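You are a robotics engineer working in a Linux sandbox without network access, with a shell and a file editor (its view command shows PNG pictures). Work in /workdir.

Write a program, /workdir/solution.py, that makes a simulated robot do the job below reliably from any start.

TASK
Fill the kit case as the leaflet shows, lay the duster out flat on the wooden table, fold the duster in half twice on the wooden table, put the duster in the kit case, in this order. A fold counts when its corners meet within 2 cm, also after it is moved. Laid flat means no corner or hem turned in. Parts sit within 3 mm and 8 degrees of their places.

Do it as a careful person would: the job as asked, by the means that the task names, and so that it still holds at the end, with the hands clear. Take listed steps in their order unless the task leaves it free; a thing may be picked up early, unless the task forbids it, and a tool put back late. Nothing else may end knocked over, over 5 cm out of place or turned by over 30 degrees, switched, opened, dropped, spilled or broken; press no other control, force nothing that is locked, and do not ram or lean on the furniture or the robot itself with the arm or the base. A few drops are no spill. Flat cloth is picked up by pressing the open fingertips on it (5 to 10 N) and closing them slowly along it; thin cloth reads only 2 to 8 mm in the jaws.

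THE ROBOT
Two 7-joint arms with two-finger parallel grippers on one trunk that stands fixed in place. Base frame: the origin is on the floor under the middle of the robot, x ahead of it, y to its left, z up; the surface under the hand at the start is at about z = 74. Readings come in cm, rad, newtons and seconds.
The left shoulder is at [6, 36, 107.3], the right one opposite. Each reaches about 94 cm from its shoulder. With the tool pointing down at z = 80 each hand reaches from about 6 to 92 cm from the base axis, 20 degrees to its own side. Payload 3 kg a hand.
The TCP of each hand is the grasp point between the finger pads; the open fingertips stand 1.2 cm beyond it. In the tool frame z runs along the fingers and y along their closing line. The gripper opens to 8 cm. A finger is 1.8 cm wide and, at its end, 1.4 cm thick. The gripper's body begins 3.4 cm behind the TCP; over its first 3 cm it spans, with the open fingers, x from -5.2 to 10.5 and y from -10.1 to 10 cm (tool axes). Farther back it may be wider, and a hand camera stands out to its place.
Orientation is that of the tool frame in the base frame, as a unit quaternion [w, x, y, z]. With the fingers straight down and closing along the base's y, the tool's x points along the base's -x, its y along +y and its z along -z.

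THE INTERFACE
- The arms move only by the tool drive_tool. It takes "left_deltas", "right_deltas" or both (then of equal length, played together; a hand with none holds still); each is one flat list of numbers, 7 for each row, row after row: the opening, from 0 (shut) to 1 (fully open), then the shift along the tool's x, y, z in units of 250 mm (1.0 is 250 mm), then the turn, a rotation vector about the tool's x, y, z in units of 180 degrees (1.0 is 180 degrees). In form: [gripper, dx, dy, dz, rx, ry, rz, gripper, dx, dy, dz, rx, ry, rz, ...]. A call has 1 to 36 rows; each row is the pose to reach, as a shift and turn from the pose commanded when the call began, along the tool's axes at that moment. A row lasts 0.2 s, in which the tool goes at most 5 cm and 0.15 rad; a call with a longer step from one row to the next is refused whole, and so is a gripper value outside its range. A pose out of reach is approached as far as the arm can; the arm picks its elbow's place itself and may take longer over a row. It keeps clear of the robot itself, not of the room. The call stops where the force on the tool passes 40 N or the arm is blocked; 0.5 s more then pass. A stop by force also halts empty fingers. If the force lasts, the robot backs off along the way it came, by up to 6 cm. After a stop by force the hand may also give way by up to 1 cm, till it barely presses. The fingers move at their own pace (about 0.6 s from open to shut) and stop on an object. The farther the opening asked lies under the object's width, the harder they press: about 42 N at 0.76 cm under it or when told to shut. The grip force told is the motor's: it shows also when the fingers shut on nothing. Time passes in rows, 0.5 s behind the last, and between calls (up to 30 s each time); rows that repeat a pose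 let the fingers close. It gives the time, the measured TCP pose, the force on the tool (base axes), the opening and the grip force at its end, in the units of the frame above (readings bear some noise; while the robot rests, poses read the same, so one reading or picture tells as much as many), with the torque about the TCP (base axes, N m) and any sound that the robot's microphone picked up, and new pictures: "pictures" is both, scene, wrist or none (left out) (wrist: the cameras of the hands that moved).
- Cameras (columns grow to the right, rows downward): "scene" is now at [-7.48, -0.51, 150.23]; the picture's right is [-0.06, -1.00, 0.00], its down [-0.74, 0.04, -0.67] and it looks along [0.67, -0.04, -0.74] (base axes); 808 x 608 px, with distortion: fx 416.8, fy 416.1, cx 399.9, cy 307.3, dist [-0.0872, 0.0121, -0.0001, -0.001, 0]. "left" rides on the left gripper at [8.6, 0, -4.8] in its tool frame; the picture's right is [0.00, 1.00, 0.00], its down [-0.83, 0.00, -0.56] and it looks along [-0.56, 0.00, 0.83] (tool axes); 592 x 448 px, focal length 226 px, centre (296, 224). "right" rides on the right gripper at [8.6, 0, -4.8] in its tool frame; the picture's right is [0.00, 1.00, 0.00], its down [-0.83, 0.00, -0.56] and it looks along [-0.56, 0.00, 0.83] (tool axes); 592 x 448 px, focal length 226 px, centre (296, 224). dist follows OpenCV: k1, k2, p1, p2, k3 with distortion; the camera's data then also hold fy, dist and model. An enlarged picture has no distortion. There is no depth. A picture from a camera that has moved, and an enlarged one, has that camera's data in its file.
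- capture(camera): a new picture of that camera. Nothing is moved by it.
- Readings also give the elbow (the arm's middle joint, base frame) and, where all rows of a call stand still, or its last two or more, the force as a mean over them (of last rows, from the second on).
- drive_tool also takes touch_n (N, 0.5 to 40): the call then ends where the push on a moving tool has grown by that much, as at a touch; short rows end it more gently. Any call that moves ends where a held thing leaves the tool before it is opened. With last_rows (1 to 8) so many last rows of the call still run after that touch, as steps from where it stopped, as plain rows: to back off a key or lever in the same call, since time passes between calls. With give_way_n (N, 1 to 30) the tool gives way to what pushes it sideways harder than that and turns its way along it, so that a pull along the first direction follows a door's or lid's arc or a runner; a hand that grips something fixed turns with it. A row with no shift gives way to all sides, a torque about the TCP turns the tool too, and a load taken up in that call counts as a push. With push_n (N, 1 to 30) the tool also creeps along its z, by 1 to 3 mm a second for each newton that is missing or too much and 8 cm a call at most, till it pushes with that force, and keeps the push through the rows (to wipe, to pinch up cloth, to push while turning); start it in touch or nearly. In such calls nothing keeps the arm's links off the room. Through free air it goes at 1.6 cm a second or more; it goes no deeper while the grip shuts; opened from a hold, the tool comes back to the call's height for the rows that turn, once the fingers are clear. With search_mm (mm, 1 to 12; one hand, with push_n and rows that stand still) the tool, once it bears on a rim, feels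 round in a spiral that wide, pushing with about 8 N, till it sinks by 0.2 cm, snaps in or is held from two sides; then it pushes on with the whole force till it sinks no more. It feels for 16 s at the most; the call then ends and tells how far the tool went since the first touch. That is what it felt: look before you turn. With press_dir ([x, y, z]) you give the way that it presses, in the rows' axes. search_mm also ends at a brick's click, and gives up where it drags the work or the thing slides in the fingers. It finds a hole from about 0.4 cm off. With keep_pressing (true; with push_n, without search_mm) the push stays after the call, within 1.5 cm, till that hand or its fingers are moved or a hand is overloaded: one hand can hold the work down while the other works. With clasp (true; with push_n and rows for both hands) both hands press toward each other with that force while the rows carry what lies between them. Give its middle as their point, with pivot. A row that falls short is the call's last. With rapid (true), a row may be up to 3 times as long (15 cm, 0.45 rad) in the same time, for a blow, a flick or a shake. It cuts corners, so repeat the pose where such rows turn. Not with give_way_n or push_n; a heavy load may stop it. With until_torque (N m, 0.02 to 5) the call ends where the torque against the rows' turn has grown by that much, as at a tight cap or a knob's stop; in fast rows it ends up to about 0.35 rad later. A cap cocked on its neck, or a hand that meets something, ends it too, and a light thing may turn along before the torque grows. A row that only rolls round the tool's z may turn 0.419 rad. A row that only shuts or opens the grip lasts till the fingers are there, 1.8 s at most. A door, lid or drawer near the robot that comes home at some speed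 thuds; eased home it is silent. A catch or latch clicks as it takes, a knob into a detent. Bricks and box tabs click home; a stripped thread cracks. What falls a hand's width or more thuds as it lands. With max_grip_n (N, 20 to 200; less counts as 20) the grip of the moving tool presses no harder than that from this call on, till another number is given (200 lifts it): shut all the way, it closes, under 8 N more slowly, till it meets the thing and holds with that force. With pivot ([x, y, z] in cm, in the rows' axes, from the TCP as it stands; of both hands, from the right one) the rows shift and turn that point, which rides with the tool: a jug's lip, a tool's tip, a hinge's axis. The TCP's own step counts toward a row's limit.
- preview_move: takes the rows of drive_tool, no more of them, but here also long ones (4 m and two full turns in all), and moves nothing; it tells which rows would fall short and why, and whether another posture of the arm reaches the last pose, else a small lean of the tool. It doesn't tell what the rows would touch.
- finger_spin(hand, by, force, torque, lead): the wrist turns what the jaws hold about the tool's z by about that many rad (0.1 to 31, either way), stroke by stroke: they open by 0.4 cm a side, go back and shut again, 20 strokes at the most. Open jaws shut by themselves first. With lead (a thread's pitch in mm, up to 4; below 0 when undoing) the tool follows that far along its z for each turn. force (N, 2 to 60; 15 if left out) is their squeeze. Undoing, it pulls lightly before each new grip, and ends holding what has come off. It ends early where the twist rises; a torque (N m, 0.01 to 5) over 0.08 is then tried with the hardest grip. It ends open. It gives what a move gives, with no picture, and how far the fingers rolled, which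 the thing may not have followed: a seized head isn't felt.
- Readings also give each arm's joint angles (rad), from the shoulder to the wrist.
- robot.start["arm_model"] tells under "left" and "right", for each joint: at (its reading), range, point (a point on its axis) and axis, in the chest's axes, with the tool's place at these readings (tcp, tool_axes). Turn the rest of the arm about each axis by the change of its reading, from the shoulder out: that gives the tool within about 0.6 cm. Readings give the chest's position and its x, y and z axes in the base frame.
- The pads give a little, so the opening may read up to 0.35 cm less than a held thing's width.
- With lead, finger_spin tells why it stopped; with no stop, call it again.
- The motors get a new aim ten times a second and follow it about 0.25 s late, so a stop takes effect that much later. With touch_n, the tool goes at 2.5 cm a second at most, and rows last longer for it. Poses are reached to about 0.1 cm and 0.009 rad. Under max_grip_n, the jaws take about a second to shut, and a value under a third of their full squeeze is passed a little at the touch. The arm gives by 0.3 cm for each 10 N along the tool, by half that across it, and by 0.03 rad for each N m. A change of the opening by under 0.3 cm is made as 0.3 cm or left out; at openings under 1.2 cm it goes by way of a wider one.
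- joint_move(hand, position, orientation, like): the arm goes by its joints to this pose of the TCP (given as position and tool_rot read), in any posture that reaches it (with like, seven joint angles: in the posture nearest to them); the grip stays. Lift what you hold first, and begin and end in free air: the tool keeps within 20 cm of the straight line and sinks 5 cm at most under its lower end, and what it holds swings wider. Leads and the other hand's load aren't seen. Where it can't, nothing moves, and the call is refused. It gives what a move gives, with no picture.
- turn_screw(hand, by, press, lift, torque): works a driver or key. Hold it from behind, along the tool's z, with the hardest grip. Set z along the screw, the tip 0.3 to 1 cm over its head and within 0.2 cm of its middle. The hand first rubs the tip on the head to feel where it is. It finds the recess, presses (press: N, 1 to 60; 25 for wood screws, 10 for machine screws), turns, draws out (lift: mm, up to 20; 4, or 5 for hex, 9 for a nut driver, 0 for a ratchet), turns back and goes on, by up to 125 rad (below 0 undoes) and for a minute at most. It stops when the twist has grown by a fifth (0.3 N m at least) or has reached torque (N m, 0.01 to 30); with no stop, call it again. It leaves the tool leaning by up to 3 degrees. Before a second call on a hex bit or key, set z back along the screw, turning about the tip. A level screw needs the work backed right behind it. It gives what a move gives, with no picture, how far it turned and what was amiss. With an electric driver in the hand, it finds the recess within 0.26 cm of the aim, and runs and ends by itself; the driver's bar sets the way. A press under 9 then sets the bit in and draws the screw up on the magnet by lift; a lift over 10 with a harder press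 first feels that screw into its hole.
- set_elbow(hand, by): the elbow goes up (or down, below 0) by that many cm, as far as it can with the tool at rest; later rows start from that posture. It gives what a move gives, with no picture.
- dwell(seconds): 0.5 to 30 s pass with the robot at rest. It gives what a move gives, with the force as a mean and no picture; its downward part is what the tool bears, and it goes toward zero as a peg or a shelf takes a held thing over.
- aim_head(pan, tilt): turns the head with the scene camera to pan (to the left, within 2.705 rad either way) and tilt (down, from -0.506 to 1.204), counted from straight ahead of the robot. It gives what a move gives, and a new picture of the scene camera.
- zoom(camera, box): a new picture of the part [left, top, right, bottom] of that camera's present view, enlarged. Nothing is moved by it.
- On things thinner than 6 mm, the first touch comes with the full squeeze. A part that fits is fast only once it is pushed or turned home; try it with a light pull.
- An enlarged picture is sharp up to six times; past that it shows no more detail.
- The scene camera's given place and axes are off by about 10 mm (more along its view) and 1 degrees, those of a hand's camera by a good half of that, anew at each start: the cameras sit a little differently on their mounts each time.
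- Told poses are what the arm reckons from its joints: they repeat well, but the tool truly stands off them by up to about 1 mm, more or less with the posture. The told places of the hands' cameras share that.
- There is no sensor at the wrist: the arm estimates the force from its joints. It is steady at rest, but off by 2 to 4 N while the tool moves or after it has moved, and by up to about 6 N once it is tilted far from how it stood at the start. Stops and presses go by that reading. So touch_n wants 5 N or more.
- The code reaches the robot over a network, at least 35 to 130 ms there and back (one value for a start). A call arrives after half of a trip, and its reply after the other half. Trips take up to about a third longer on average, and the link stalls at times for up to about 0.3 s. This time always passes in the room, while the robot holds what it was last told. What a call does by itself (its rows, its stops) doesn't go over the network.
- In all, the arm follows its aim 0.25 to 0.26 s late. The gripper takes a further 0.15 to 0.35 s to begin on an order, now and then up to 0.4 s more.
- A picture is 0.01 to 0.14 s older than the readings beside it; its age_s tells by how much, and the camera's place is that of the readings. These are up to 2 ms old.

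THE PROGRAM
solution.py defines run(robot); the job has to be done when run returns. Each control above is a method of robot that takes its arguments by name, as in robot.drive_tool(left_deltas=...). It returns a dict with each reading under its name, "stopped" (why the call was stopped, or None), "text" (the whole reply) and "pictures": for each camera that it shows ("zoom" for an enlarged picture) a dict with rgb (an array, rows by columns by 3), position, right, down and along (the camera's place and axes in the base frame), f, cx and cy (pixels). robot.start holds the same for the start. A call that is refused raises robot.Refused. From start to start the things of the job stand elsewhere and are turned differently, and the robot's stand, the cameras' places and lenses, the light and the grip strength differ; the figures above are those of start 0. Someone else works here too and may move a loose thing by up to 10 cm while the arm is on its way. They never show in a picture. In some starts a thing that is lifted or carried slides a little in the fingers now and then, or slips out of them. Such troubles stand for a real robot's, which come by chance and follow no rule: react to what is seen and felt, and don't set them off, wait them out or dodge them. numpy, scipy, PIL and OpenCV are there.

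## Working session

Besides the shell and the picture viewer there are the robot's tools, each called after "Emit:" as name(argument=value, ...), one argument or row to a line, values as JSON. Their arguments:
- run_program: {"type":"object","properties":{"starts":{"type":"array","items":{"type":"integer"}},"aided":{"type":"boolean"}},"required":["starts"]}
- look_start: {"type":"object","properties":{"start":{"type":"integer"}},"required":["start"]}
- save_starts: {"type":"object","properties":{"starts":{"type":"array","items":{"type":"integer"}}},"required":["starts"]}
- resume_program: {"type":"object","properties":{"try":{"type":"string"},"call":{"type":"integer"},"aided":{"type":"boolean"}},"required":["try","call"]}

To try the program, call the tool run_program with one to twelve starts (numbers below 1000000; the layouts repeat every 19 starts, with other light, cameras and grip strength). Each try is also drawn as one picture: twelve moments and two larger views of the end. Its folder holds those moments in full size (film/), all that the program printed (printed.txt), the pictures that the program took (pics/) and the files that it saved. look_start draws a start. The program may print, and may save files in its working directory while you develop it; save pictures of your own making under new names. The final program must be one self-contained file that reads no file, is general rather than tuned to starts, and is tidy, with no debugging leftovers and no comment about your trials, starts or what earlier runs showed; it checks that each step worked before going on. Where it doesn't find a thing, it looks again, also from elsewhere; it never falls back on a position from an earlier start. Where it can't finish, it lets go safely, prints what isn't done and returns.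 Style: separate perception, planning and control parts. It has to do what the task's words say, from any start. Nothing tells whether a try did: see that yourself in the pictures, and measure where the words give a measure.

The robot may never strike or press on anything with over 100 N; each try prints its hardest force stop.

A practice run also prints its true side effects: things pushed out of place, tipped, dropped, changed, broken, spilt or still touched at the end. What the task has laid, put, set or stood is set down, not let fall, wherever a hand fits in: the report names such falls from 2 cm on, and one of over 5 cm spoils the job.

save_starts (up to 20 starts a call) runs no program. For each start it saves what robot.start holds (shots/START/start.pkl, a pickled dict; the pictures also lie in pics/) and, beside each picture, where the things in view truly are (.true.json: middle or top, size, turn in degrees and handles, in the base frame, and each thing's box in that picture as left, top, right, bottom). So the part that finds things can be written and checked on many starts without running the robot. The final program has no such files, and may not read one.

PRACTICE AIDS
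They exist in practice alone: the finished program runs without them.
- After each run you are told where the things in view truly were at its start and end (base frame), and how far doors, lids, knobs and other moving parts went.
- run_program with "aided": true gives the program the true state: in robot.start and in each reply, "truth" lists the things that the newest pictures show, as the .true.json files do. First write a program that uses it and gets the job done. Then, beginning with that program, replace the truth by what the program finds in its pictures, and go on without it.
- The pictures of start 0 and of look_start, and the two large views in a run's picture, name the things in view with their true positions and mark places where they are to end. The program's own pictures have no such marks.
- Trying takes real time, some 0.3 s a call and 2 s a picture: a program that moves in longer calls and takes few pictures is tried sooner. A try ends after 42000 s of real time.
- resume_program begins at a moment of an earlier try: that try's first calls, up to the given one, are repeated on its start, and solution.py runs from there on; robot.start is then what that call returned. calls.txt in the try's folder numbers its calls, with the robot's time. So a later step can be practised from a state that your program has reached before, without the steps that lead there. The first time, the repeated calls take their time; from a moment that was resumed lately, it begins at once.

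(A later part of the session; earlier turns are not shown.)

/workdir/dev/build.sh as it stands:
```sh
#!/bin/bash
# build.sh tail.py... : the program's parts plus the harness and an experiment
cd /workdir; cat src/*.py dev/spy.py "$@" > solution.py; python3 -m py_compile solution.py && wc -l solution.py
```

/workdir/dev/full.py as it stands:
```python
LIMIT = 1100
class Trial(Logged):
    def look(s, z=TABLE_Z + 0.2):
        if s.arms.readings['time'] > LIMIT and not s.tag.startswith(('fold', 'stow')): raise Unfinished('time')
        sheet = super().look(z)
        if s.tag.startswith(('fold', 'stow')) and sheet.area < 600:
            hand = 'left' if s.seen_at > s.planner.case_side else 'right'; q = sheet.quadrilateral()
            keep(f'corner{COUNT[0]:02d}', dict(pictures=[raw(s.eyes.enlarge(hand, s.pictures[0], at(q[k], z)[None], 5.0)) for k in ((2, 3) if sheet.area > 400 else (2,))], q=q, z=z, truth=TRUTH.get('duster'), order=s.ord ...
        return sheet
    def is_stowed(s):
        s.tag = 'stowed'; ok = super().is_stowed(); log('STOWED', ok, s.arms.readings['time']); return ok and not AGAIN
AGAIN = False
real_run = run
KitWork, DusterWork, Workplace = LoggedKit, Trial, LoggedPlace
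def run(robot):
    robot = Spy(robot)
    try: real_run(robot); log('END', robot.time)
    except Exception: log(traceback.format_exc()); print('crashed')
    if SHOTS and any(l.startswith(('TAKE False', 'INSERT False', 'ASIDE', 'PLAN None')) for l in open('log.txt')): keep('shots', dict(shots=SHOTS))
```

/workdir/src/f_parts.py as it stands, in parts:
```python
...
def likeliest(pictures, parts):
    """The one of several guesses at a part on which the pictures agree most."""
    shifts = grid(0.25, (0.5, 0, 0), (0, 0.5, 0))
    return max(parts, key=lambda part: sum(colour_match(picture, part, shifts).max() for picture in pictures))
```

```bash
cd /workdir; cat src/h_plan_duster.py
```

```text
PINCH_Z = TABLE_Z + FINGERTIP + 0.2


def tipped(point, *angles):
    """The pose in which the middle between the fingertips is at a point."""
    return Pose(point - Pose((0, 0, 0), *angles).place([0, 0, FINGERTIP]), *angles)


class Pinch:
    """Where open fingertips close on the cloth: pressed on it, or with no `push`, from either side of it."""

    def __init__(self, site, yaw, pitch, opening, push=7.0, floor=TABLE_Z, roll=0.0):
        self.pose = resting(tipped(at(site, floor), yaw, pitch, roll), opening, floor + 0.15)
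        self.opening, self.push = opening, push

    def shifted(self, shift):
        other = copy.copy(self)
        other.pose = self.pose.shifted(shift)
        return other

    def fingertips(self):
        """The corners of the two fingertips' ends."""
        half = self.opening / 2
        return self.pose.place([[[x, side * y, FINGERTIP] for x in (-0.9, 0.9) for y in (half, half + 1.4)]
                                for side in (-1, 1)])


def poses_of(pinches):
    return {hand: pinch.pose for hand, pinch in pinches.items()}


class Pair:
    """Two hands that hold the duster between them, and move as one."""

    def __init__(self, step):
        across = (step["left"].position - step["right"].position)[:2]
        self.middle = (step["left"].position + step["right"].position)[:2] / 2
        self.span = float(np.linalg.norm(across))
        self.turn = wrap(bearing(across) - 90)
        self.angles = {hand: unwound(hand, step[hand]).angles - [self.turn, 0, 0] for hand in HANDS}

    def splayed(self, angle, lean):
        """The pair whose jaws close at this angle to the held edge, mirroring each other, and lean toward the robot."""
        pair = copy.copy(self)
        yaws = {hand: yaw - wrap(yaw - SIDE[hand] * angle, 180) for hand, (yaw, _, _) in self.angles.items()}
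        pair.angles = {hand: np.array([yaw, *-lean * heading(yaw)]) for hand, yaw in yaws.items()}
        return pair

    def step(self, middle, z, span=None, turn=0.0):
        half = heading(90 + turn) * (self.span if span is None else span) / 2
        return {hand: leaned_into_reach(hand, Pose(at(middle + SIDE[hand] * half, z),
                                                   *self.angles[hand] + [turn, 0, 0]))
                for hand in HANDS}

    def can_turn(self, middle, turn=0.0):
        """Whether both wrists get to this turn without unwinding."""
        return all(abs(self.angles[hand][0] + turn - WRIST_MIDDLE[hand]
                       - bearing(pose.position - SHOULDER[hand])) < 150
                   for hand, pose in self.step(middle, 100, None, turn).items())

    def swing(self, middle, low, high, turn=0.0):
        """Steps that lift the duster straight up to `low`, then carry and turn it on the way up."""
        return [self.step(self.middle + (middle - self.middle) * share, low + (high - low) * share ** 0.7,
                          None, self.turn + (turn - self.turn) * share) for share in np.linspace(0, 1, 6)]


def landed(step):
    """The step with the hands so low that their fingers can just open."""
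    return {hand: resting(pose, 7.0, TABLE_Z + 0.45) for hand, pose in step.items()}


class Spread:
    """A plan to hold the duster up taut by two tips, and to draw it down on the table.

    The hands start to lift it from the step `held`, and lay it through the (x, z) of `path`.
    That leaves `slack` cm of its length in wrinkles.
    """

    def __init__(self, pinches, held, pair, lane, path, slack):
        self.pinches, self.held, self.pair = pinches, held, pair
        self.lane, self.path, self.slack = lane, path, slack
        self.way = np.sign(path[-1][0] - path[0][0])
        self.hang = np.array([min(path[0][0], path[-1][0]) + (16 if self.way > 0 else 12), lane])

    def lift(self):
        return Pair(self.held).swing(self.hang, 90, self.path[0][1])

    def takes(self):
        """(pinches, steps that follow them): a hand that has to make room for the other comes first."""
        early = {hand: pinch for hand, pinch in self.pinches.items() if self.held[hand] is not pinch.pose}
        late = {hand: pinch for hand, pinch in self.pinches.items() if hand not in early}
        return [({hand: pinch}, [{hand: pinch.pose.shifted(UP * 4)}, {hand: self.held[hand]}])
                for hand, pinch in early.items()] + [(late, self.lift())]

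    def stretched(self):
        return Pair(self.held).step(self.hang, self.path[0][1], min(Pair(poses_of(self.pinches)).span + 16, 44))

    def lay(self, span):
        places = [*self.path[:-2], *np.linspace(*self.path[-2:], 4)]
        steps = [self.pair.step((x, self.lane + max(span - 31, 0) / 2), z, span) for x, z in places]
        return steps[:-1] + [landed(steps[-1])]


class Fold:
    """A plan to lift the flat duster by its middle line, and to lay it down doubled round `centre`.

    The hanging halves are drawn in over the table's front edge, which brushes both backward.
    """
    OPENING = 5.5

    def __init__(self, pinches, front, centre):
        self.pinches, self.front, self.centre = pinches, front, centre
        self.pair, self.length = Pair(poses_of(pinches)), HALF_FOLD - self.OPENING / 2

    def step(self, x, z):
        return self.pair.step(np.array([x, self.centre[1]]), z)

    def lift(self):
        z = PINCH_Z + self.length + 3.2
        return self.pair.swing(np.array([self.front + 5, self.centre[1]]), z, z) + [self.step(self.front - 2, z)]

    def lay(self):
        z, end = PINCH_Z + self.length - 3.5, self.centre[0] + self.length - HALF_FOLD / 2 + 0.7
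        places = [(self.front - 2, z), *np.linspace((self.front + 9, z), (end, PINCH_Z + 0.9), 6)[:-1]]
        return [self.step(*place) for place in places] + [landed(self.step(end, PINCH_Z))]

    def push_over(self):
        """(step, opening) with which the jaws open on the move, so that the crease falls forward."""
        last = self.lay()[-1]
        return [({hand: pose.shifted([x, 0, up]) for hand, pose in last.items()}, opening)
                for x, up, opening in (*np.linspace((0, 0, 0), (4.5, 0.1, 3), 7)[1:],
                                       *np.linspace((4.5, 0.1, 3), (5.5, 5, 3), 5)[1:])]


def slant_of(corners):
    """How far the folded duster with these corners is turned from lying square to the table's edge."""
    return bearing(corners[:2].sum(0) - corners[2:].sum(0) - perp(corners[1:3].sum(0) - corners[::3].sum(0)))


class Scoop:
    """A plan to take the folded duster by a corner that hangs over the table's front edge.

    The fingers point along the bearing `way`, and down. One of them comes up under the
    corner, and the other closes down on it.
    """
    OVERHANG, BITE, ROLL = 2.8, 2.9, 38

    def __init__(self, hand, front, corner, slant, way):
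        self.hand, self.side = hand, np.sign(way)
        self.attitude = Pose((0, 0, 0), way - 90 * self.side, 0, self.ROLL * self.side)
        x = front - 0.35 - 0.9 * abs(heading(way)[1])
        self.entry = at(corner + heading(slant) * (x - corner[0]), TABLE_Z)
        self.held = self.entry[:2] + [0, self.side * self.BITE]      # the duster's point at the fingertips
        self.pitch = slant - 45 - way        # the hand's pitch when the diagonal of a square hangs plumb

    def step(self, under, up, opening=FULL_OPENING):
        """The step in which the lower fingertip is so far under the corner, and so far above the table."""
        fingertip = self.attitude.place([0, -self.side * opening / 2, FINGERTIP])
        return {self.hand: self.attitude.moved_to(self.entry + [0, self.side * under, up] - fingertip)}

    def way_in(self):
        return [self.step(*place) for place in ((-3, 6), (-3, -3), (1.7, -3), (2.0, -1.2), (self.BITE, 0.6))]

    def closing(self):
        """(step, opening) with which the jaws shut, while the lower finger keeps its place under the cloth."""
        return [(self.step(self.BITE, 0.6 + (FULL_OPENING - opening) * 0.15, max(opening, 0.6)), opening)
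                for opening in (*np.linspace(FULL_OPENING, 0.6, 9)[1:], 0.0)]

    def undoing(self):
        """(step, opening) with which the jaws lay the corner back, and leave it."""
        return self.closing()[-2::-1] + [(self.step(*place), FULL_OPENING) for place in ((1, 0), (-3, 0), (-3, 6))]

    def lift(self):
        """Steps that peel a square off the table along its diagonal."""
        start, inward = self.closing()[-1][0][self.hand].position, at(heading(-45), 0)
        return [{self.hand: leaned_into_reach(self.hand, Pose(start + inward * along + UP * up, 45, pitch, roll))}
                for along, up, pitch, roll in ((2, 5, self.pitch / 2, -30), (7, 13, self.pitch, -15),
                                               (14, 26, self.pitch, 0))]


class Turnover:
    """A plan to carry the right end of the duster, folded once, over on to its left end.

    The left hand scoops its two corners, and the right hand pinches the end of the crease.
    The hands lean away from each other, since one arm has to pass behind the other.
    """
    # share of the way, height, the left hand's pitch and roll, the right hand's lean
    RISE = ((0.06, 3.5, -14, 30, 18), (0.2, 8, -20, 18, 22), (0.38, 11.8, -14, 8, 26), (0.5, 12.4, -8, 2, 27))
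    FALL = ((0.6, 10.6, -2, -5, 27), (0.73, 7.8, 2, -14, 27), (0.88, 3.4, 2, -23, 24), (0.97, 0.8, 0, -25, 20),
            (1.0, 0.0, 0, -25, 19))

    def __init__(self, front, corners, way):
        slant = slant_of(corners)
        inward, along = heading(slant), heading(slant + 90)
        self.scoop = Scoop("left", front, corners[3], slant, way)
        self.pinches = [Pinch(corners[0] + along * 2.2 - inward * 1.55, slant + 180, -16, 5.0, 9.0, roll=roll)
                        for roll in (-3, -5, 0)]
        self.bite = np.array([inward, along]) @ (self.scoop.held - corners[3])
        self.starts = [pose.place([0, 0, FINGERTIP])
                       for pose in (self.scoop.closing()[-1][0]["left"], self.pinches[-1].pose)]
        self.aim_at(corners[2], corners[1])

    def aim_at(self, near, far):
        """Sets the places of the two corners of the end that stays."""
        self.near, self.far, self.slant = near, far, bearing(far - near)
        inward, self.along = heading(self.slant), heading(self.slant + 90)
        self.ends = [at(near + inward * (self.bite[0] - 0.95) - self.along * (self.bite[1] - 0.25), TABLE_Z + 1.7),
                     at(far - inward * 2.4 - self.along * 3.8, TABLE_Z + 1.9)]

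    def step(self, share, up, pitch, roll, lean):
        left, right = (start + (end - start) * share + UP * up for start, end in zip(self.starts, self.ends))
        return {"left": tipped(left, self.slant * min(2 * share, 1) - 0.85 * roll, pitch, roll),
                "right": leaned_into_reach("right", tipped(right, self.slant + 180, -lean))}

    def rise(self):
        return [self.step(*row) for row in self.RISE]

    def fall(self):
        return [self.step(*row) for row in self.FALL]

    def letting_go(self, hand):
        """(step, opening) with which a hand's rear finger lays over what the jaws have held upright."""
        length, up, roll = (3.5, 1.2, 0) if hand == "left" else (6.0, 0.5, -15)
        pose = self.fall()[-1][hand]
        moves = [(share, up * share) for share in np.linspace(0, 1, 3 + int(length))[1:]]
        moves += [(1, up + more) for more in (1, 2, 3.5)]
        return [({hand: tipped(pose.place([0, 0, FINGERTIP]) + at(self.along * length * share, z),
                               *pose.angles + [0, 0, roll * share])}, min(length * share, 3.0)) for share, z in moves]


def hems(sheet, trailing):
    """(cost, tip, tip) of the stretches of the outline that may be hems, counter-clockwise.

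    The duster's own corners stand far out and are pointed. Those that trailed when it was
    last laid (`trailing` is 1 for the far side, -1 for the near) lie most openly.
    """
    ends = [sheet.tip_at(tip.index + way * int(run / OUTLINE_STEP - 3))
            for tip in sheet.tips if tip.crisp for way, run in zip((-1, 1), tip.runs)]
    ends = [end for end in ends if dist(end.place, sheet.tip_near(end.place).place) > 4]
    found = []
    for a, b in itertools.permutations(sheet.tips + ends, 2):
        length, count = dist(a.place, b.place), (b.index - a.index) % len(sheet.outline)
        if 19 < length < DUSTER_SIDE + 2.5 and count < len(sheet.outline) / 2:
            doubt = sum(np.clip(tip.angle - 92, 0, 50) / 21 - dist(tip.place, sheet.middle) / 6 - 0.25 * tip.crisp
                        for tip in (a, b))
            trailed = max(trailing * (tip.place - sheet.middle)[0] for tip in (a, b))
            too_long = max(length - DUSTER_SIDE - (sheet.area > 850), 0)
            found.append((5.5 + doubt + 3.7 * too_long - trailed / 36, a, b))
    return found


def side_of(a, b):
    """Where the hem from tip a to tip b lies: 0 on the far side, 1 left, -1 right, 2 next to the robot."""
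    facing = wrap(bearing(b.place - a.place) - 90)
    return 2 if abs(facing) > 125 else int(np.sign(facing)) * int(abs(facing) > 45)


def likely_corners(sheet):
    """The tips: first those that stand out like the duster's own corners and lie near the robot."""
    return cheapest((max(tip.angle, 90) - 40 * tip.crisp - 4 * np.clip(min(tip.runs), 10, 20)
                     - 2 * dist(tip.place, sheet.middle) + tip.place[0], tip) for tip in sheet.tips)


def kite_flank(sheet, head):
    """The point on the side of the trailing end, after the duster was dragged by `head`."""
    spokes = sheet.outline - head.place
    reach = np.linalg.norm(spokes, axis=1)
    aside = np.abs(spokes @ perp(unit(spokes[reach.argmax()])))
    return sheet.tip_at(int(np.where(reach > min(DUSTER_SIDE, reach.max() - 3), aside, -1).argmax()))


class DusterPlanner:
    """Works out where the hands take the duster, and where they lay it down."""

    def __init__(self, table, case):
        self.table, self.case = table, case
        self.obstacles = fixtures(table) + case_solids(case) + [
            Solid.box(case.place([ROW_X, 0], TABLE_Z), [3.0, 10.0, 10.0], about(UP, case.yaw))]
        self.case_side = case.place([CASE_HALF, CASE_HALF * [-1, 1]])[:, 1].max()
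        self.lane = max(self.case_side + 20, 0.0)
        # the slant and the y of its right end with which the duster, folded once, suits both arms
        self.strip_slant = -np.clip(56.5 - 1.3 * table.front, 11, 24)
        self.strip_end = max(self.case_side + 4.2 - 0.31 * self.strip_slant,
                             np.interp(table.front, (25, 30, 45), (-12, -18, -16)))
        self.refused = []            # (hand, pose) of pinches that the arms couldn't get to

    def allows(self, pinches):
        """Whether the hands fit at these pinches, with their fingertips on the table."""
        step = poses_of(pinches)
        if any(hand in step and dist(step[hand].position, pose.position) < 2
               and dist(step[hand].axes, pose.axes) < 0.15 for hand, pose in self.refused):
            return False
        return (all(self.table.holds(pinch.fingertips(), -0.3).all()
                    and is_free(self.obstacles, {hand: pinch.pose}, pinch.opening)
                    for hand, pinch in pinches.items())
                and (len(step) < 2 or min(arms_gap({hand: pose.raised_to(z) for hand, pose in step.items()})
                                          for z in (PINCH_Z, 90)) > 0.6))

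    def easiest(self, hand, pinches, shift=np.zeros(3)):
        """(cost, pinch) of the pinch that suits the arm best among those that fit, also when shifted; or None."""
        rated = sorted(((abs(pinch.pose.angles[1]) / 12 + strain(hand, pinch.pose), pinch) for pinch in pinches),
                       key=lambda choice: choice[0])
        return next(((cost, pinch) for cost, pinch in rated if self.allows({hand: pinch})
                     and (not shift.any() or self.allows({hand: pinch.shifted(shift)}))), None)

    def pinches(self, hand, sheet, tip, leeway=5.0):
        """(cost, pinch) of the ways to take a tip from either side of it, at most `leeway` too far inside."""
        depth, opening = np.clip(2.1 / np.tan(np.radians(tip.angle / 2)), 1.3, 3.5), 7.5 if tip.angle < 125 else 5.0
        choices = []
        for skew, flip in itertools.product((0, -15, 15), (0, 180)):
            aside = 0.55 * np.sign(skew) * np.sin(np.radians(tip.angle))
            for more in np.arange(0, leeway + 0.1, 1.25):
                site = tip.place + tip.inward * (depth + more) - perp(tip.inward) * aside
                choice = self.easiest(hand, (Pinch(site, bearing(tip.inward) + skew + flip, pitch, opening,
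                                                   floor=self.case.floor(site)) for pitch in (0, -12, 12, -24, 24)))
                if choice:
                    cost = abs(skew) / 8 + 2 * more + choice[0] + (wrist_turn(hand, choice[1].pose) / 150) ** 2
                    choices.append((cost, choice[1]))
                    break
        for _, pinch in choices:
            if max(sheet.depth(corners).max() for corners in pinch.fingertips()) < 0.25:
                pinch.push = 0.0
        return choices

    def drag(self, hand):
        """Steps that hang the duster from one hand and draw it out along the table, to the left."""
        x, y = max(self.table.front + 16, 46), np.clip(self.case_side + 10, -16, self.table.left - 52)
        places = ((x, y, 123), (x, y + 3, 118), (x, y + 24, 94), (x, y + 45, PINCH_Z + 1))
        if hand == "right":
            places = ((x - 4, self.lane - 5, 116), (x, self.lane, 100), (x, self.lane + 12, PINCH_Z + 2))
        return [{hand: leaned_into_reach(hand, Pose(place, WRIST_MIDDLE[hand]))} for place in places]

    def holding(self, pinches, may_swing):
        """The step from which both hands lift the duster, or None.

        Where the arms would be in each other's way, the far hand first swings its tip aside.
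        """
        step = poses_of(pinches)
        near, far = sorted(HANDS, key=lambda hand: step[hand].position[0])
        pair = Pair(step)
        for swing in np.sign(pair.turn) * np.array([0, -25, -45, -60] if may_swing and abs(pair.turn) > 40 else [0]):
            held = dict(step)
            if swing:
                spoke = heading(bearing(step[far].position - step[near].position) + swing) * min(pair.span + 1, 25)
                held[far] = leaned_into_reach(far, Pose(at(step[near].position[:2] + spoke, PINCH_Z + 6),
                                                        *step[far].angles + [swing, 0, 0]))
            if is_free(self.obstacles, {far: held[far]}) and all(
                    arms_gap(step, 2.5) > 0.6 for step in (held, *Pair(held).swing(pair.middle, 90, 100)[:3])):
                return held
        return None

    def spread(self, sheet, a, b, is_hem, leeway=5.0):
        """The best plan to spread the duster from two tips, or None.

        A hem is laid with the same face up, since turning it over twists its corners. Where that
        allows, it is drawn away from the robot, so that the table's edge wipes the trailing hem open.
        """
        away = is_hem and side_of(a, b) != 2
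        tips = (b, a) if away or b.place[1] > a.place[1] else (a, b)
        turn, across = wrap(bearing(tips[0].place - tips[1].place) - 90), perp(unit(b.place - a.place))
        options = cheapest((first + second + sum(abs(wrap(pinch.pose.yaw - turn)) for pinch in (left, right)) / 120,
                            {"left": left, "right": right}) for (first, left), (second, right) in itertools.product(
                                *(self.pinches(hand, sheet, tip, leeway) for hand, tip in zip(HANDS, tips))))
        options = (pinches for pinches in options if Pair(poses_of(pinches)).can_turn((self.table.front + 14, self.lane)))
        for pinches in itertools.islice(options, 8):
            held, inset = self.holding(pinches, away), abs((Pair(poses_of(pinches)).middle - a.place) @ across)
            plan = held and self.fit_spread(pinches, held, away, np.clip(inset, 1.2, 3.0), is_hem)
            if plan:
                return plan
        return None

    def path(self, lane, away, inset, is_hem, slack):
        """The (x, z) through which the hands lay the duster between the table's edge and the leaflet."""
        front, back = self.table.front, self.table.clear_to(lane - 19, lane + 19) - 0.7
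        margin = np.clip(back - front - DUSTER_SIDE - 0.5, 1.7, 3.5) if is_hem else 9.0
        length = DUSTER_SIDE - inset
        z, first = PINCH_Z + length, min(back, front + 42)
        if away:
            return [(front - 3, z + 3), (front - 3, z - 7), (front + margin + 7.5, z - 7),
                    (front + margin + length - slack, PINCH_Z)]
        return [(first, z + 4), (first - 0.5, z), (first - 4, z - 1.5), (front + margin + inset, PINCH_Z)]

    def fit_spread(self, pinches, held, away, inset, is_hem):
        """The plan that takes the duster from these pinches clear of the room, or None."""
        for slack, (splay, lean), lane in itertools.product(
                (0, 2, 4) if away else (0,), ((45, 0), (25, 0), (25, 12), (0, 0), (0, 12), (0, 22), (60, 0)),
                self.lane + np.array([0, 5])):
            path = self.path(lane, away, inset, is_hem, slack)
            pair = Pair(poses_of(pinches)).splayed(splay if away else -splay, lean)
            if all(pair.can_turn(np.array([x, lane])) for x, _ in path):
                plan = Spread(pinches, held, pair, lane, path, slack)
                *steps, last = plan.lay(DUSTER_SIDE - 2.5)
                if is_free(self.obstacles, last, 7.0) and all(
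                        is_free(self.obstacles, step) for step in steps[:2] + plan.lift()[1::2]):
                    return plan
        return None

    def fetch(self, tip, length):
        """(hand, press, shift) of a stroke that slides a tip so far toward the middle of the work space, or None."""
        shift = at(unit([self.table.front + 16, self.lane] - tip.place) * length, 0)
        hands = sorted(HANDS, key=lambda hand: dist(SHOULDER[hand][:2], tip.place))
        for inside, hand in itertools.product((3.3, 5.5, 8), hands):
            press = self.stroke(hand, tip.place + tip.inward * inside, shift)
            if press:
                return hand, press, shift
        return None

    def fetches(self, sheet, tips):
        """The shortest strokes after which the hem between two tips can be taken well; None if there are none.

        A tip that needn't move has no stroke.
        """
        strokes = [{0: None, **{length: self.fetch(tip, length) for length in (4.5, 8, 11)}} for tip in tips]
        for lengths in sorted(itertools.product(*strokes), key=sum)[:12]:
            chosen = [options[length] for options, length in zip(strokes, lengths)]
            if all(stroke or not length for stroke, length in zip(chosen, lengths)):
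                moved = [tip.shifted(stroke[2][:2] * 0.8) if stroke else tip for tip, stroke in zip(tips, chosen)]
                if self.spread(sheet, *moved, True, 0.0):
                    return chosen
        return None

    def stroke(self, hand, site, shift):
        """The press of shut fingertips on a site, from which they are free to slide by `shift`; or None."""
        for yaws in ((0, 180), (30, -30, 60, -60, 90, -90)):
            choice = self.easiest(hand, (Pinch(site, yaw, pitch, 0.0, 6.0) for yaw in yaws
                                         for pitch in (0, 8, -8, 16, -16)), shift)
            if choice:
                return choice[1]
        return None

    def smoothing(self, sheet):
        """(presses, shifts) that draw the corners of a nearly flat duster out square, two at a time."""
        corners = sheet.quadrilateral()
        middle = corners.mean(0)
        turn = np.mean([wrap(bearing(corner - middle) - 45, 90) for corner in corners])
        spokes = heading(turn - 45 + 90 * np.arange(4)).T
        tips = np.array([max(corner, sheet.outline[(sheet.outline @ spoke).argmax()], key=spoke.dot)
                         for corner, spoke in zip(corners, spokes)])
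        square = spokes * (DUSTER_SIDE + 0.4) / np.sqrt(2)
        back = self.table.clear_to(middle[1] - 19, middle[1] + 19)
        middle[0] = min(max(middle[0], self.table.front + 1 + square[:, 0].max()), back - 1.5 - square[:, 0].max())
        shifts, strokes = middle + square - tips, []
        for way, ends in sorted(((1, [1, 0]), (-1, [2, 3])), key=lambda hem: hem[0] * shifts[hem[1], 0].sum()):
            pulls = {hand: np.array([way * max(way * shifts[k, 0], 0), shifts[k, 1], 0]) for hand, k in zip(HANDS, ends)}
            presses = {hand: self.stroke(hand, tips[k] - spokes[k] * 2.7, pulls[hand]) for hand, k in zip(HANDS, ends)}
            if all(presses.values()) and self.allows(presses):
                strokes.append((presses, pulls))
        return strokes

    def first_fold(self, corners, trailing):
        """The plan for the flat duster with these corners, or None.

        The middle line is measured from the hem that trailed, since that one lies without slack.
        """
        ends = {}
        for hand, far, near in (("right", *corners[[0, 3]]), ("left", *corners[[1, 2]])):
            slack = np.clip(DUSTER_SIDE - dist(far, near), 0, 1.2)
            ends[hand] = (far + near) / 2 + unit(near - far) * trailing * slack / 2
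        across = unit(ends["left"] - ends["right"])
        choices = {hand: self.easiest(hand, (Pinch(end - SIDE[hand] * across * 1.3, bearing(-SIDE[hand] * across),
                                                   pitch, Fold.OPENING) for pitch in (0, 8, 14)))
                   for hand, end in ends.items()}
        pinches = {hand: choice[1] for hand, choice in choices.items() if choice}
        if len(pinches) < 2 or not self.allows(pinches):
            return None
        for x, y in itertools.product((14, 12.5, 16), (0, 3, -3, 6)):
            plan = Fold(pinches, self.table.front, np.array([self.table.front + x, self.strip_end + HALF_FOLD + y]))
            if plan.pair.can_turn(plan.centre) and all(
                    is_free(self.obstacles, step, 3.0) for step in plan.lift()[-2:] + plan.lay()):
                return plan
        return None

    def slide(self, corners, k, y, slant, sites, opening, leeway):
        """(presses, shifts, turn) that slide the folded duster till its k-th corner overhangs at y, with this slant.

        None if it lies so within `leeway`, and nothing if the hands can't press on their `sites`.
        """
        goal, turn = np.array([self.table.front - Scoop.OVERHANG, y]), slant - slant_of(corners)
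        if np.all(np.abs([*(goal - corners[k]), turn]) < leeway * np.array([1, 3.5, 6])):
            return None
        shifts = {hand: at(goal + about(UP, turn)[:2, :2] @ (site - corners[k]) - site, 0) for hand, site in sites.items()}
        choices = {hand: self.easiest(hand, (Pinch(site, slant - turn, pitch, opening) for pitch in (0, 8, 16, -8)),
                                      shifts[hand]) for hand, site in sites.items()}
        return ({hand: choice[1] for hand, choice in choices.items()}, shifts, turn) if all(choices.values()) else ()

    def slide_half(self, corners, leeway):
        inward, along = heading(slant_of(corners)), heading(slant_of(corners) + 90)
        sites = {"left": corners[2] + inward * 5.5 - along * 4, "right": corners[3] + inward * 5.5 + along * 4}
        return self.slide(corners, 3, self.strip_end, self.strip_slant, sites, 3.0, leeway)

    def slide_quarter(self, corners, leeway):
        site = corners.mean(0) - heading(slant_of(corners)) * 2
        y = np.clip(corners[2, 1], self.case_side + 20, self.strip_end + 26)
        return self.slide(corners, 2, y, 0.0, {"left": site}, 6.5, leeway)

    def turnovers(self, corners):
        """The plans to fold the duster the second time, the best first."""
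        plans = (Turnover(self.table.front, corners, way) for way in (58, 64, 70))
        return [plan for plan in plans if self.allows({"right": plan.pinches[0]})]

    def scoops(self, corners):
        """The plans to take the folded duster by its four overhanging corners, the best first."""
        return [Scoop("right", self.table.front, corners[2], slant_of(corners), way) for way in (-58, -64, -70)]

    def in_tray(self, along, up, pitch, roll, opening=0.0):
        """A step over the tray's diagonal, in which the hand keeps as much of its pitch as it has room for."""
        place = self.case.place(TRAY_MIDDLE + heading(-45) * along, TRAY_Z + up)
        poses = [leaned_into_reach("right", Pose(place, self.case.yaw + 45, less, roll))
                 for less in np.linspace(pitch, 0, 8)]
        return {"right": max(poses, key=lambda pose: min(clearance(self.obstacles, pose, opening), 0.6))}

    def stow(self, scoop):
        """Steps that lay the hanging duster in the tray, from its far right corner to its near left."""
        return [self.in_tray(along, up, scoop.pitch, roll) for along, up, roll in (
            (9, 28, 0), (9, 22, 0), (3, 17, -8), (-3, 10.5, -15), (-6.8, 5, -15), (-7.2, 2.7, -15))]

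    def is_stowed(self, sheet):
        """Whether this is the outline of the duster lying neatly folded on the tray's floor."""
        inside = np.abs(self.case.local(sheet.outline) - TRAY_MIDDLE) < TRAY_HALF + 0.5
        return bool(inside.all()) and sheet.is_quarter(0.7)

    def leave(self, scoop):
        """(step, opening) with which the upper finger lays the held corners over, and the hand leaves the tray."""
        places = [*np.linspace((-7.2, 2.7, -15, 0), (-10, 4.4, -10, 4), 7)[1:],
                  *np.linspace((-10, 4.4, -10, 4), (-12, 9, 0, 4), 6)[1:]]
        return [(self.in_tray(along, up, scoop.pitch / 2, roll, opening), opening) for along, up, roll, opening in places]
```

```bash
cd /workdir; cat src/e_sheet.py src/z_run.py dev/work.py dev/seq.py
```

```text
DUSTER_SIDE = 33.3
HALF_FOLD = DUSTER_SIDE / 2
OUTLINE_STEP = 0.25


class Tip:
    """A convex corner of the duster's outline; `crisp` if two hems lie flat and meet in it."""

    def __init__(self, index, place, angle, inward, runs=(0.0, 0.0), crisp=False):
        self.index, self.place, self.angle, self.inward = index, place, angle, inward
        self.runs, self.crisp = runs, crisp

    def shifted(self, shift):
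        return Tip(self.index, self.place + shift, self.angle, self.inward)


class Sheet:
    """The duster's outline as it is seen from above."""

    def __init__(self, plan, threshold):
        self.low, self.cell = plan.low, plan.cell
        blue = cv2.GaussianBlur(blueness(plan.rgb), (0, 0), 1) * plan.seen
        mask = ndimage.binary_opening(blue > threshold, iterations=2)
        mask = ndimage.binary_fill_holes(largest_patch(mask, blue > 0.33))
        self.area = mask.sum() * self.cell ** 2
        self.found = self.area > 60
        if not self.found:
            return
        self.middle = plan.places[mask].mean(0)
        self.inside = self.cell * np.where(mask, ndimage.distance_transform_edt(mask) - 0.5,
                                           0.5 - ndimage.distance_transform_edt(~mask))
        self.outline = self.trace(mask)
        self.tips = self.find_tips()

    def trace(self, mask):
        """Evenly spaced points round the mask, counter-clockwise."""
        contours = cv2.findContours(np.uint8(mask), cv2.RETR_EXTERNAL, cv2.CHAIN_APPROX_NONE)[0]
        ring = self.low + self.cell * max(contours, key=len)[:, 0, ::-1]
        if cv2.contourArea(np.float32(ring), True) < 0:
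            ring = ring[::-1]
        ring = ndimage.uniform_filter1d(ring, 3, axis=0, mode="wrap")
        way = np.r_[0, np.cumsum(np.linalg.norm(np.diff(ring, axis=0), axis=1))]
        steps = np.arange(0, way[-1], OUTLINE_STEP)
        return np.stack([np.interp(steps, way, ring[:, k]) for k in (0, 1)], 1)

    def depth(self, points):
        """How far points lie inside the outline."""
        cells = (np.asarray(points, float)[..., :2] - self.low) / self.cell
        return ndimage.map_coordinates(self.inside, np.moveaxis(np.atleast_2d(cells), -1, 0),
                                       order=1, cval=-9.0)

    def stretch(self, first, count):
        return self.outline[(first + np.sign(count) * np.arange(abs(count) + 1)) % len(self.outline)]

    @staticmethod
    def bulge(line):
        """How far a stretch of the outline strays from its chord."""
        return float(np.abs((line - line[0]) @ perp(unit(line[-1] - line[0]))).max())

    def straight_run(self, index, way):
        count = 8
        while count < 150 and self.bulge(self.stretch(index, way * (count + 4))) < 0.8:
            count += 4
        return count * OUTLINE_STEP

    def find_tips(self, span=12):
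        ahead, behind = (np.roll(self.outline, k, 0) - self.outline for k in (-span, span))
        angles = np.degrees(np.arctan2(behind[:, 1], behind[:, 0])
                            - np.arctan2(ahead[:, 1], ahead[:, 0])) % 360
        sharpest = ndimage.minimum_filter1d(angles, 2 * span + 1, mode="wrap")
        return [Tip(i, self.outline[i], angles[i], heading(bearing(ahead[i]) + angles[i] / 2),
                    (self.straight_run(i, -1), self.straight_run(i, 1)), self.is_crisp(i))
                for i in np.flatnonzero((angles == sharpest) & (angles < 140))]

    def is_crisp(self, index):
        sides = [self.stretch(index + 4 * way, 28 * way) for way in (-1, 1)]
        normals = [perp(unit(side[-6:].mean(0) - side[:6].mean(0))) for side in sides]
        across = [side @ normal for side, normal in zip(sides, normals)]
        apex = np.linalg.lstsq(normals, np.mean(across, axis=1), rcond=None)[0]
        return (max(np.abs(values - values.mean()).max() for values in across) < 0.19
                and abs(normals[0] @ normals[1]) < 0.3 and dist(apex, self.outline[index]) < 0.55)

    def tip_near(self, point):
        return min(self.tips, key=lambda tip: dist(tip.place, point[:2]))

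    def tip_at(self, index):
        """Any point of the outline, treated as a tip."""
        index %= len(self.outline)
        along = unit(self.stretch(index, 8)[-1] - self.stretch(index, -8)[-1])
        return Tip(index, self.outline[index], 180.0, perp(along))

    def quadrilateral(self):
        """The corners of the four straight lines that most of the outline follows.

        They run counter-clockwise from the far right one.
        """
        box = cv2.boxPoints(cv2.minAreaRect(np.float32(self.outline)))
        angles = wrap(bearing(box[1] - box[0]), 90) + np.array([0.0, 90, 180, 270])
        offsets = (self.outline @ heading(angles)).max(0)
        for _ in range(3):
            side = (self.outline @ heading(angles) - offsets).argmax(1)
            fit = optimize.least_squares(
                lambda q: np.r_[(self.outline * heading(q[4:][side]).T).sum(1) - q[side],
                                (q[4:] - angles) / 20],
                [*offsets, *angles], loss="soft_l1", f_scale=0.2).x
            offsets, angles = fit[:4], fit[4:]
        return np.array([np.linalg.solve(heading(angles[[k - 1, k]]).T, offsets[[k - 1, k]])
                         for k in range(4)])

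    def folded_corners(self):
        """The corners of the folded duster. The near ones are reckoned from the far, since they may droop."""
        corners = self.quadrilateral()
        for far, near in ((0, 3), (1, 2)):
            corners[near] = corners[far] + unit(corners[near] - corners[far]) * HALF_FOLD
        return corners

    def sides(self):
        corners = self.quadrilateral()
        return np.linalg.norm(corners - np.roll(corners, 1, 0), axis=1)

    def bluntness(self):
        """How far the outline keeps away from a corner of its four sides, at its worst."""
        return float(-self.depth(self.quadrilateral()).min())

    def shortfall(self):
        """How far the outline falls short of the duster's full spread, at its worst."""
        corners = self.quadrilateral()
        rim = np.linspace(corners, np.roll(corners, 1, 0), 20).reshape(-1, 2)
        return float(max(-self.depth(rim).min(), (DUSTER_SIDE - self.sides().min()) * 0.6))

    def measures(self, least, most):
        """Whether the right, far, left and near side and the area lie between these bounds."""
        sizes = np.r_[self.sides(), self.area]
        return bool(np.all((sizes > least) & (sizes < most)))

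    def is_half(self):
        """Whether the outline is that of the duster neatly folded once, along the table's edge."""
        return self.measures([16.0, 32.5, 16.0, 32.5, 535], [17.1, 34.1, 17.1, 34.2, 572])

    def is_quarter(self, squeeze=0.0):
        """Whether the outline is that of the duster neatly folded twice, and pushed together by `squeeze` at most."""
        return self.measures([16.2 - squeeze] * 4 + [274 - 9 * squeeze], [17.3] * 4 + [291])


def run(robot):
    place = Workplace(robot)
    jobs = {"filling the kit case": KitWork, "folding the duster and putting it in the case": DusterWork}
    try:
        place.survey()
        for name, work in list(jobs.items()):
            work(place).run()
            del jobs[name]
    except (Unfinished, robot.Refused) as trouble:
        print(f"Not done: {', '.join(jobs)} ({trouble}).")
    place.stand_clear()
def mismatch():
    c = np.array(TRUTH['duster']['own_corners'])
    return np.array([[dist(a, b) for b in c] for a in c])[np.triu_indices(4, 1)].round(1)
def variant_rng(robot):
    return np.random.default_rng(int(robot.start['pictures']['scene']['rgb'][::37, ::41].astype(int).sum()))
class Logged(DusterWork):
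    tag = 'x'; order = None
    def sheet_in(s, picture, z, *a):
        s.pictures = getattr(s, 'pictures', [])[-1:] + [picture]
        return super().sheet_in(picture, z, *a)
    def rel(s, tag, fresh=True):
        """own corners in the order FL, NL, NR, FR of the flat duster, from the first"""
        if not TRUTH.get('duster') or s.order is None: return
        if fresh: s.arms.robot.capture(camera='scene')
        c = np.array(TRUTH['duster']['own_corners'])[s.order]
        log('REL', tag, c[0], (c - c[0])[1:].round(1).tolist(), 'max', mismatch().max(), 'top', TRUTH['duster']['top_z'], [s.arms.width(h) for h in HANDS], 'call', s.arms.robot.n)
    def look(s, z=TABLE_Z + 0.2):
        sheet = super().look(z); t = s.table
        show_sheet(s, sheet, Plan(s.pictures[0], (t.front - 5, t.right), (t.back, t.left), 74.2, .125), s.tag)
        keep(f'look{COUNT[0]:02d}', dict(picture=raw(s.pictures[1]), truth=TRUTH.get('duster'), table=vars(s.table), tag=s.tag, case=(*s.place.case.middle, s.place.case.yaw), mount=s.eyes.mount))
        if s.tag.startswith(('fold', 'stow')): log('FOLDED', s.tag, sheet.sides().round(1), round(sheet.area), 'slant', round(slant_of(sheet.quadrilateral()), 1), sheet.quadrilateral()[2:].round(1).tolist()); s.rel('look', False)
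        else: log('  hems', [(round(float(c), 1), a.place.round(1).tolist(), b.place.round(1).tolist()) for c, a, b in sorted(hems(sheet, s.trailing), key=lambda h: h[0])[:3]])
        return sheet
    def pinch(s, pinches, more=0.0):
        mark(s, *[p.pose for p in pinches.values()]); ok = super().pinch(pinches, more)
        log('PINCH' if ok else 'NOPINCH', s.tag, more, {h: s.arms.width(h) for h in pinches}, [(p.opening, p.push, p.pose.angles.round().astype(int).tolist(), round(wrist_bend(h, p.pose)), s.arms.readings[h + '_joint angles'][5]) for h, p in pinches.items()])
        return ok
    def drag_out(s, *a):
        s.tag = 'drag'; return super().drag_out(*a)
    def smooth(s, sheet):
        s.tag = 'smooth'; log('SMOOTH'); return super().smooth(sheet)
    def stroke(s, presses, shifts, turn=0.0):
        mark(s, *[p.pose for p in presses.values()]); return super().stroke(presses, shifts, turn)
    def spread(s, plan):
        s.tag = 'toward' if plan.way < 0 else 'away'; log('LAY', s.tag, 'turn', round(Pair(poses_of(plan.pinches)).turn), 'takes', len(plan.takes()), 'slack', plan.slack, 'peel', False, {h: a.round().tolist() for h, a in plan.pair.angles.items()})
        return super().spread(plan)
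    def lay_by_hem(s, sheet, most):
        s.tag = 'fetch'; return super().lay_by_hem(sheet, most)
    def lay_flat(s):
        s.tag = 'unfold' if s.tag != 'x' else 'x'; return super().lay_flat()
    def first_fold(s, plan):
        s.tag = 'fold1'; log('PLAN fold1', plan.centre)
        if TRUTH.get('duster'):
            c = np.array(TRUTH['duster']['own_corners'])[:, :2]; s.order = np.argsort([bearing(p - c.mean(0)) % 360 for p in c]); s.rel('flat', False)
        return super().first_fold(plan)
    def second_fold(s):
        s.tag = 'fold2'; ok = super().second_fold(); log('FOLD2', ok); return ok
    def scoop(s, plan):
        ok = super().scoop(plan); log('SCOOP', s.tag, ok, plan.hand, s.arms.width(plan.hand)); s.rel('scooped'); return ok
    def aim(s, plan):
        s.rel('top'); before = plan.near, plan.far; ok = super().aim(plan); log('AIM', ok, *before, '->', plan.near, plan.far); return ok
    def stow(s):
        s.tag = 'stow'; ok = super().stow(); log('STOW', ok); return ok
    def carry(s, steps, pace):
        ok = super().carry(steps, pace)
        if not ok: log('CARRYFAIL')
        elif s.tag.startswith(('fold', 'stow')): s.rel('carried')
        return ok
import glob,re,sys
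for d in sorted(glob.glob(f'runs/{sys.argv[1]}_*'),key=lambda d:int(d.split('start')[1].split('_')[0])):
    out=[]; folded=False
    for l in open(d+'/log.txt'):
        m=re.match(r'LOOK (\d+) (\S+) t (\S+) .* area (\d+) short (\S+)',l); w=l.split()
        if m: out.append({'toward':'t','away':'a','smooth':'s','fetch':'f','drag':'D','fold1':'F','fold2':'F','stow':'G','stowed':'T'}.get(m[2],'')+m[4]+(f'/{m[5]}' if int(m[4])>1055 else '')+(f'@{float(m[3]):.0f}' if m[2] in ('x','unfold') else ''))
        elif l.startswith('LAY') and '-v' in sys.argv: out.append('['+w[3]+('*' if w[5]=='2' else '')+(f'~{w[7]}' if w[7]!='0' else '')+']')
        elif l.startswith('INSERT'): out.append('i' if w[1]=='True' else 'INSFAIL')
        elif l.startswith('TAKE False'): out.append('TAKEFAIL')
        elif l.startswith('ASIDE'): out.append('ASIDE')
        elif l.startswith('CARRYFAIL'): out.append('CF')
        elif l.startswith('NOPINCH'): out.append('NP')
        elif l.startswith('REL look'):
            v=float(re.search(r'max (\S+)',l)[1])
            if v>20: r=eval(re.search(r'(\[\[.*\]\])',l)[1]); v=max(sum(a*a for a in r[0])**.5, sum((a-b)**2 for a,b in zip(r[1],r[2]))**.5)
            out[-1]+='{%.1f}'%v
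        elif l.startswith('SCOOP'): out.append('sc'+w[4] if w[2]=='True' else 'NOSCOOP')
        elif l.startswith('AIM False'): out.append('NOAIM')
        elif l.startswith('STOWED'): out.append(w[1].upper()+'@%.0f'%float(w[2]))
        elif l.startswith('Traceback'): out.append('CRASH')
        elif 'REFUSED' in l: out.append('REF')
    print(d.split('start')[1]+':',' '.join(out).replace('] ',']').replace('i i','ii').replace('i i','ii'))
```

```bash
cd /workdir; sed -i 's/^LIMIT = .*/LIMIT = 1550/; s/^AGAIN = .*/AGAIN = True/' dev/full.py; dev/build.sh dev/work.py dev/kit.py dev/full.py
```

```text
2880 solution.py
```

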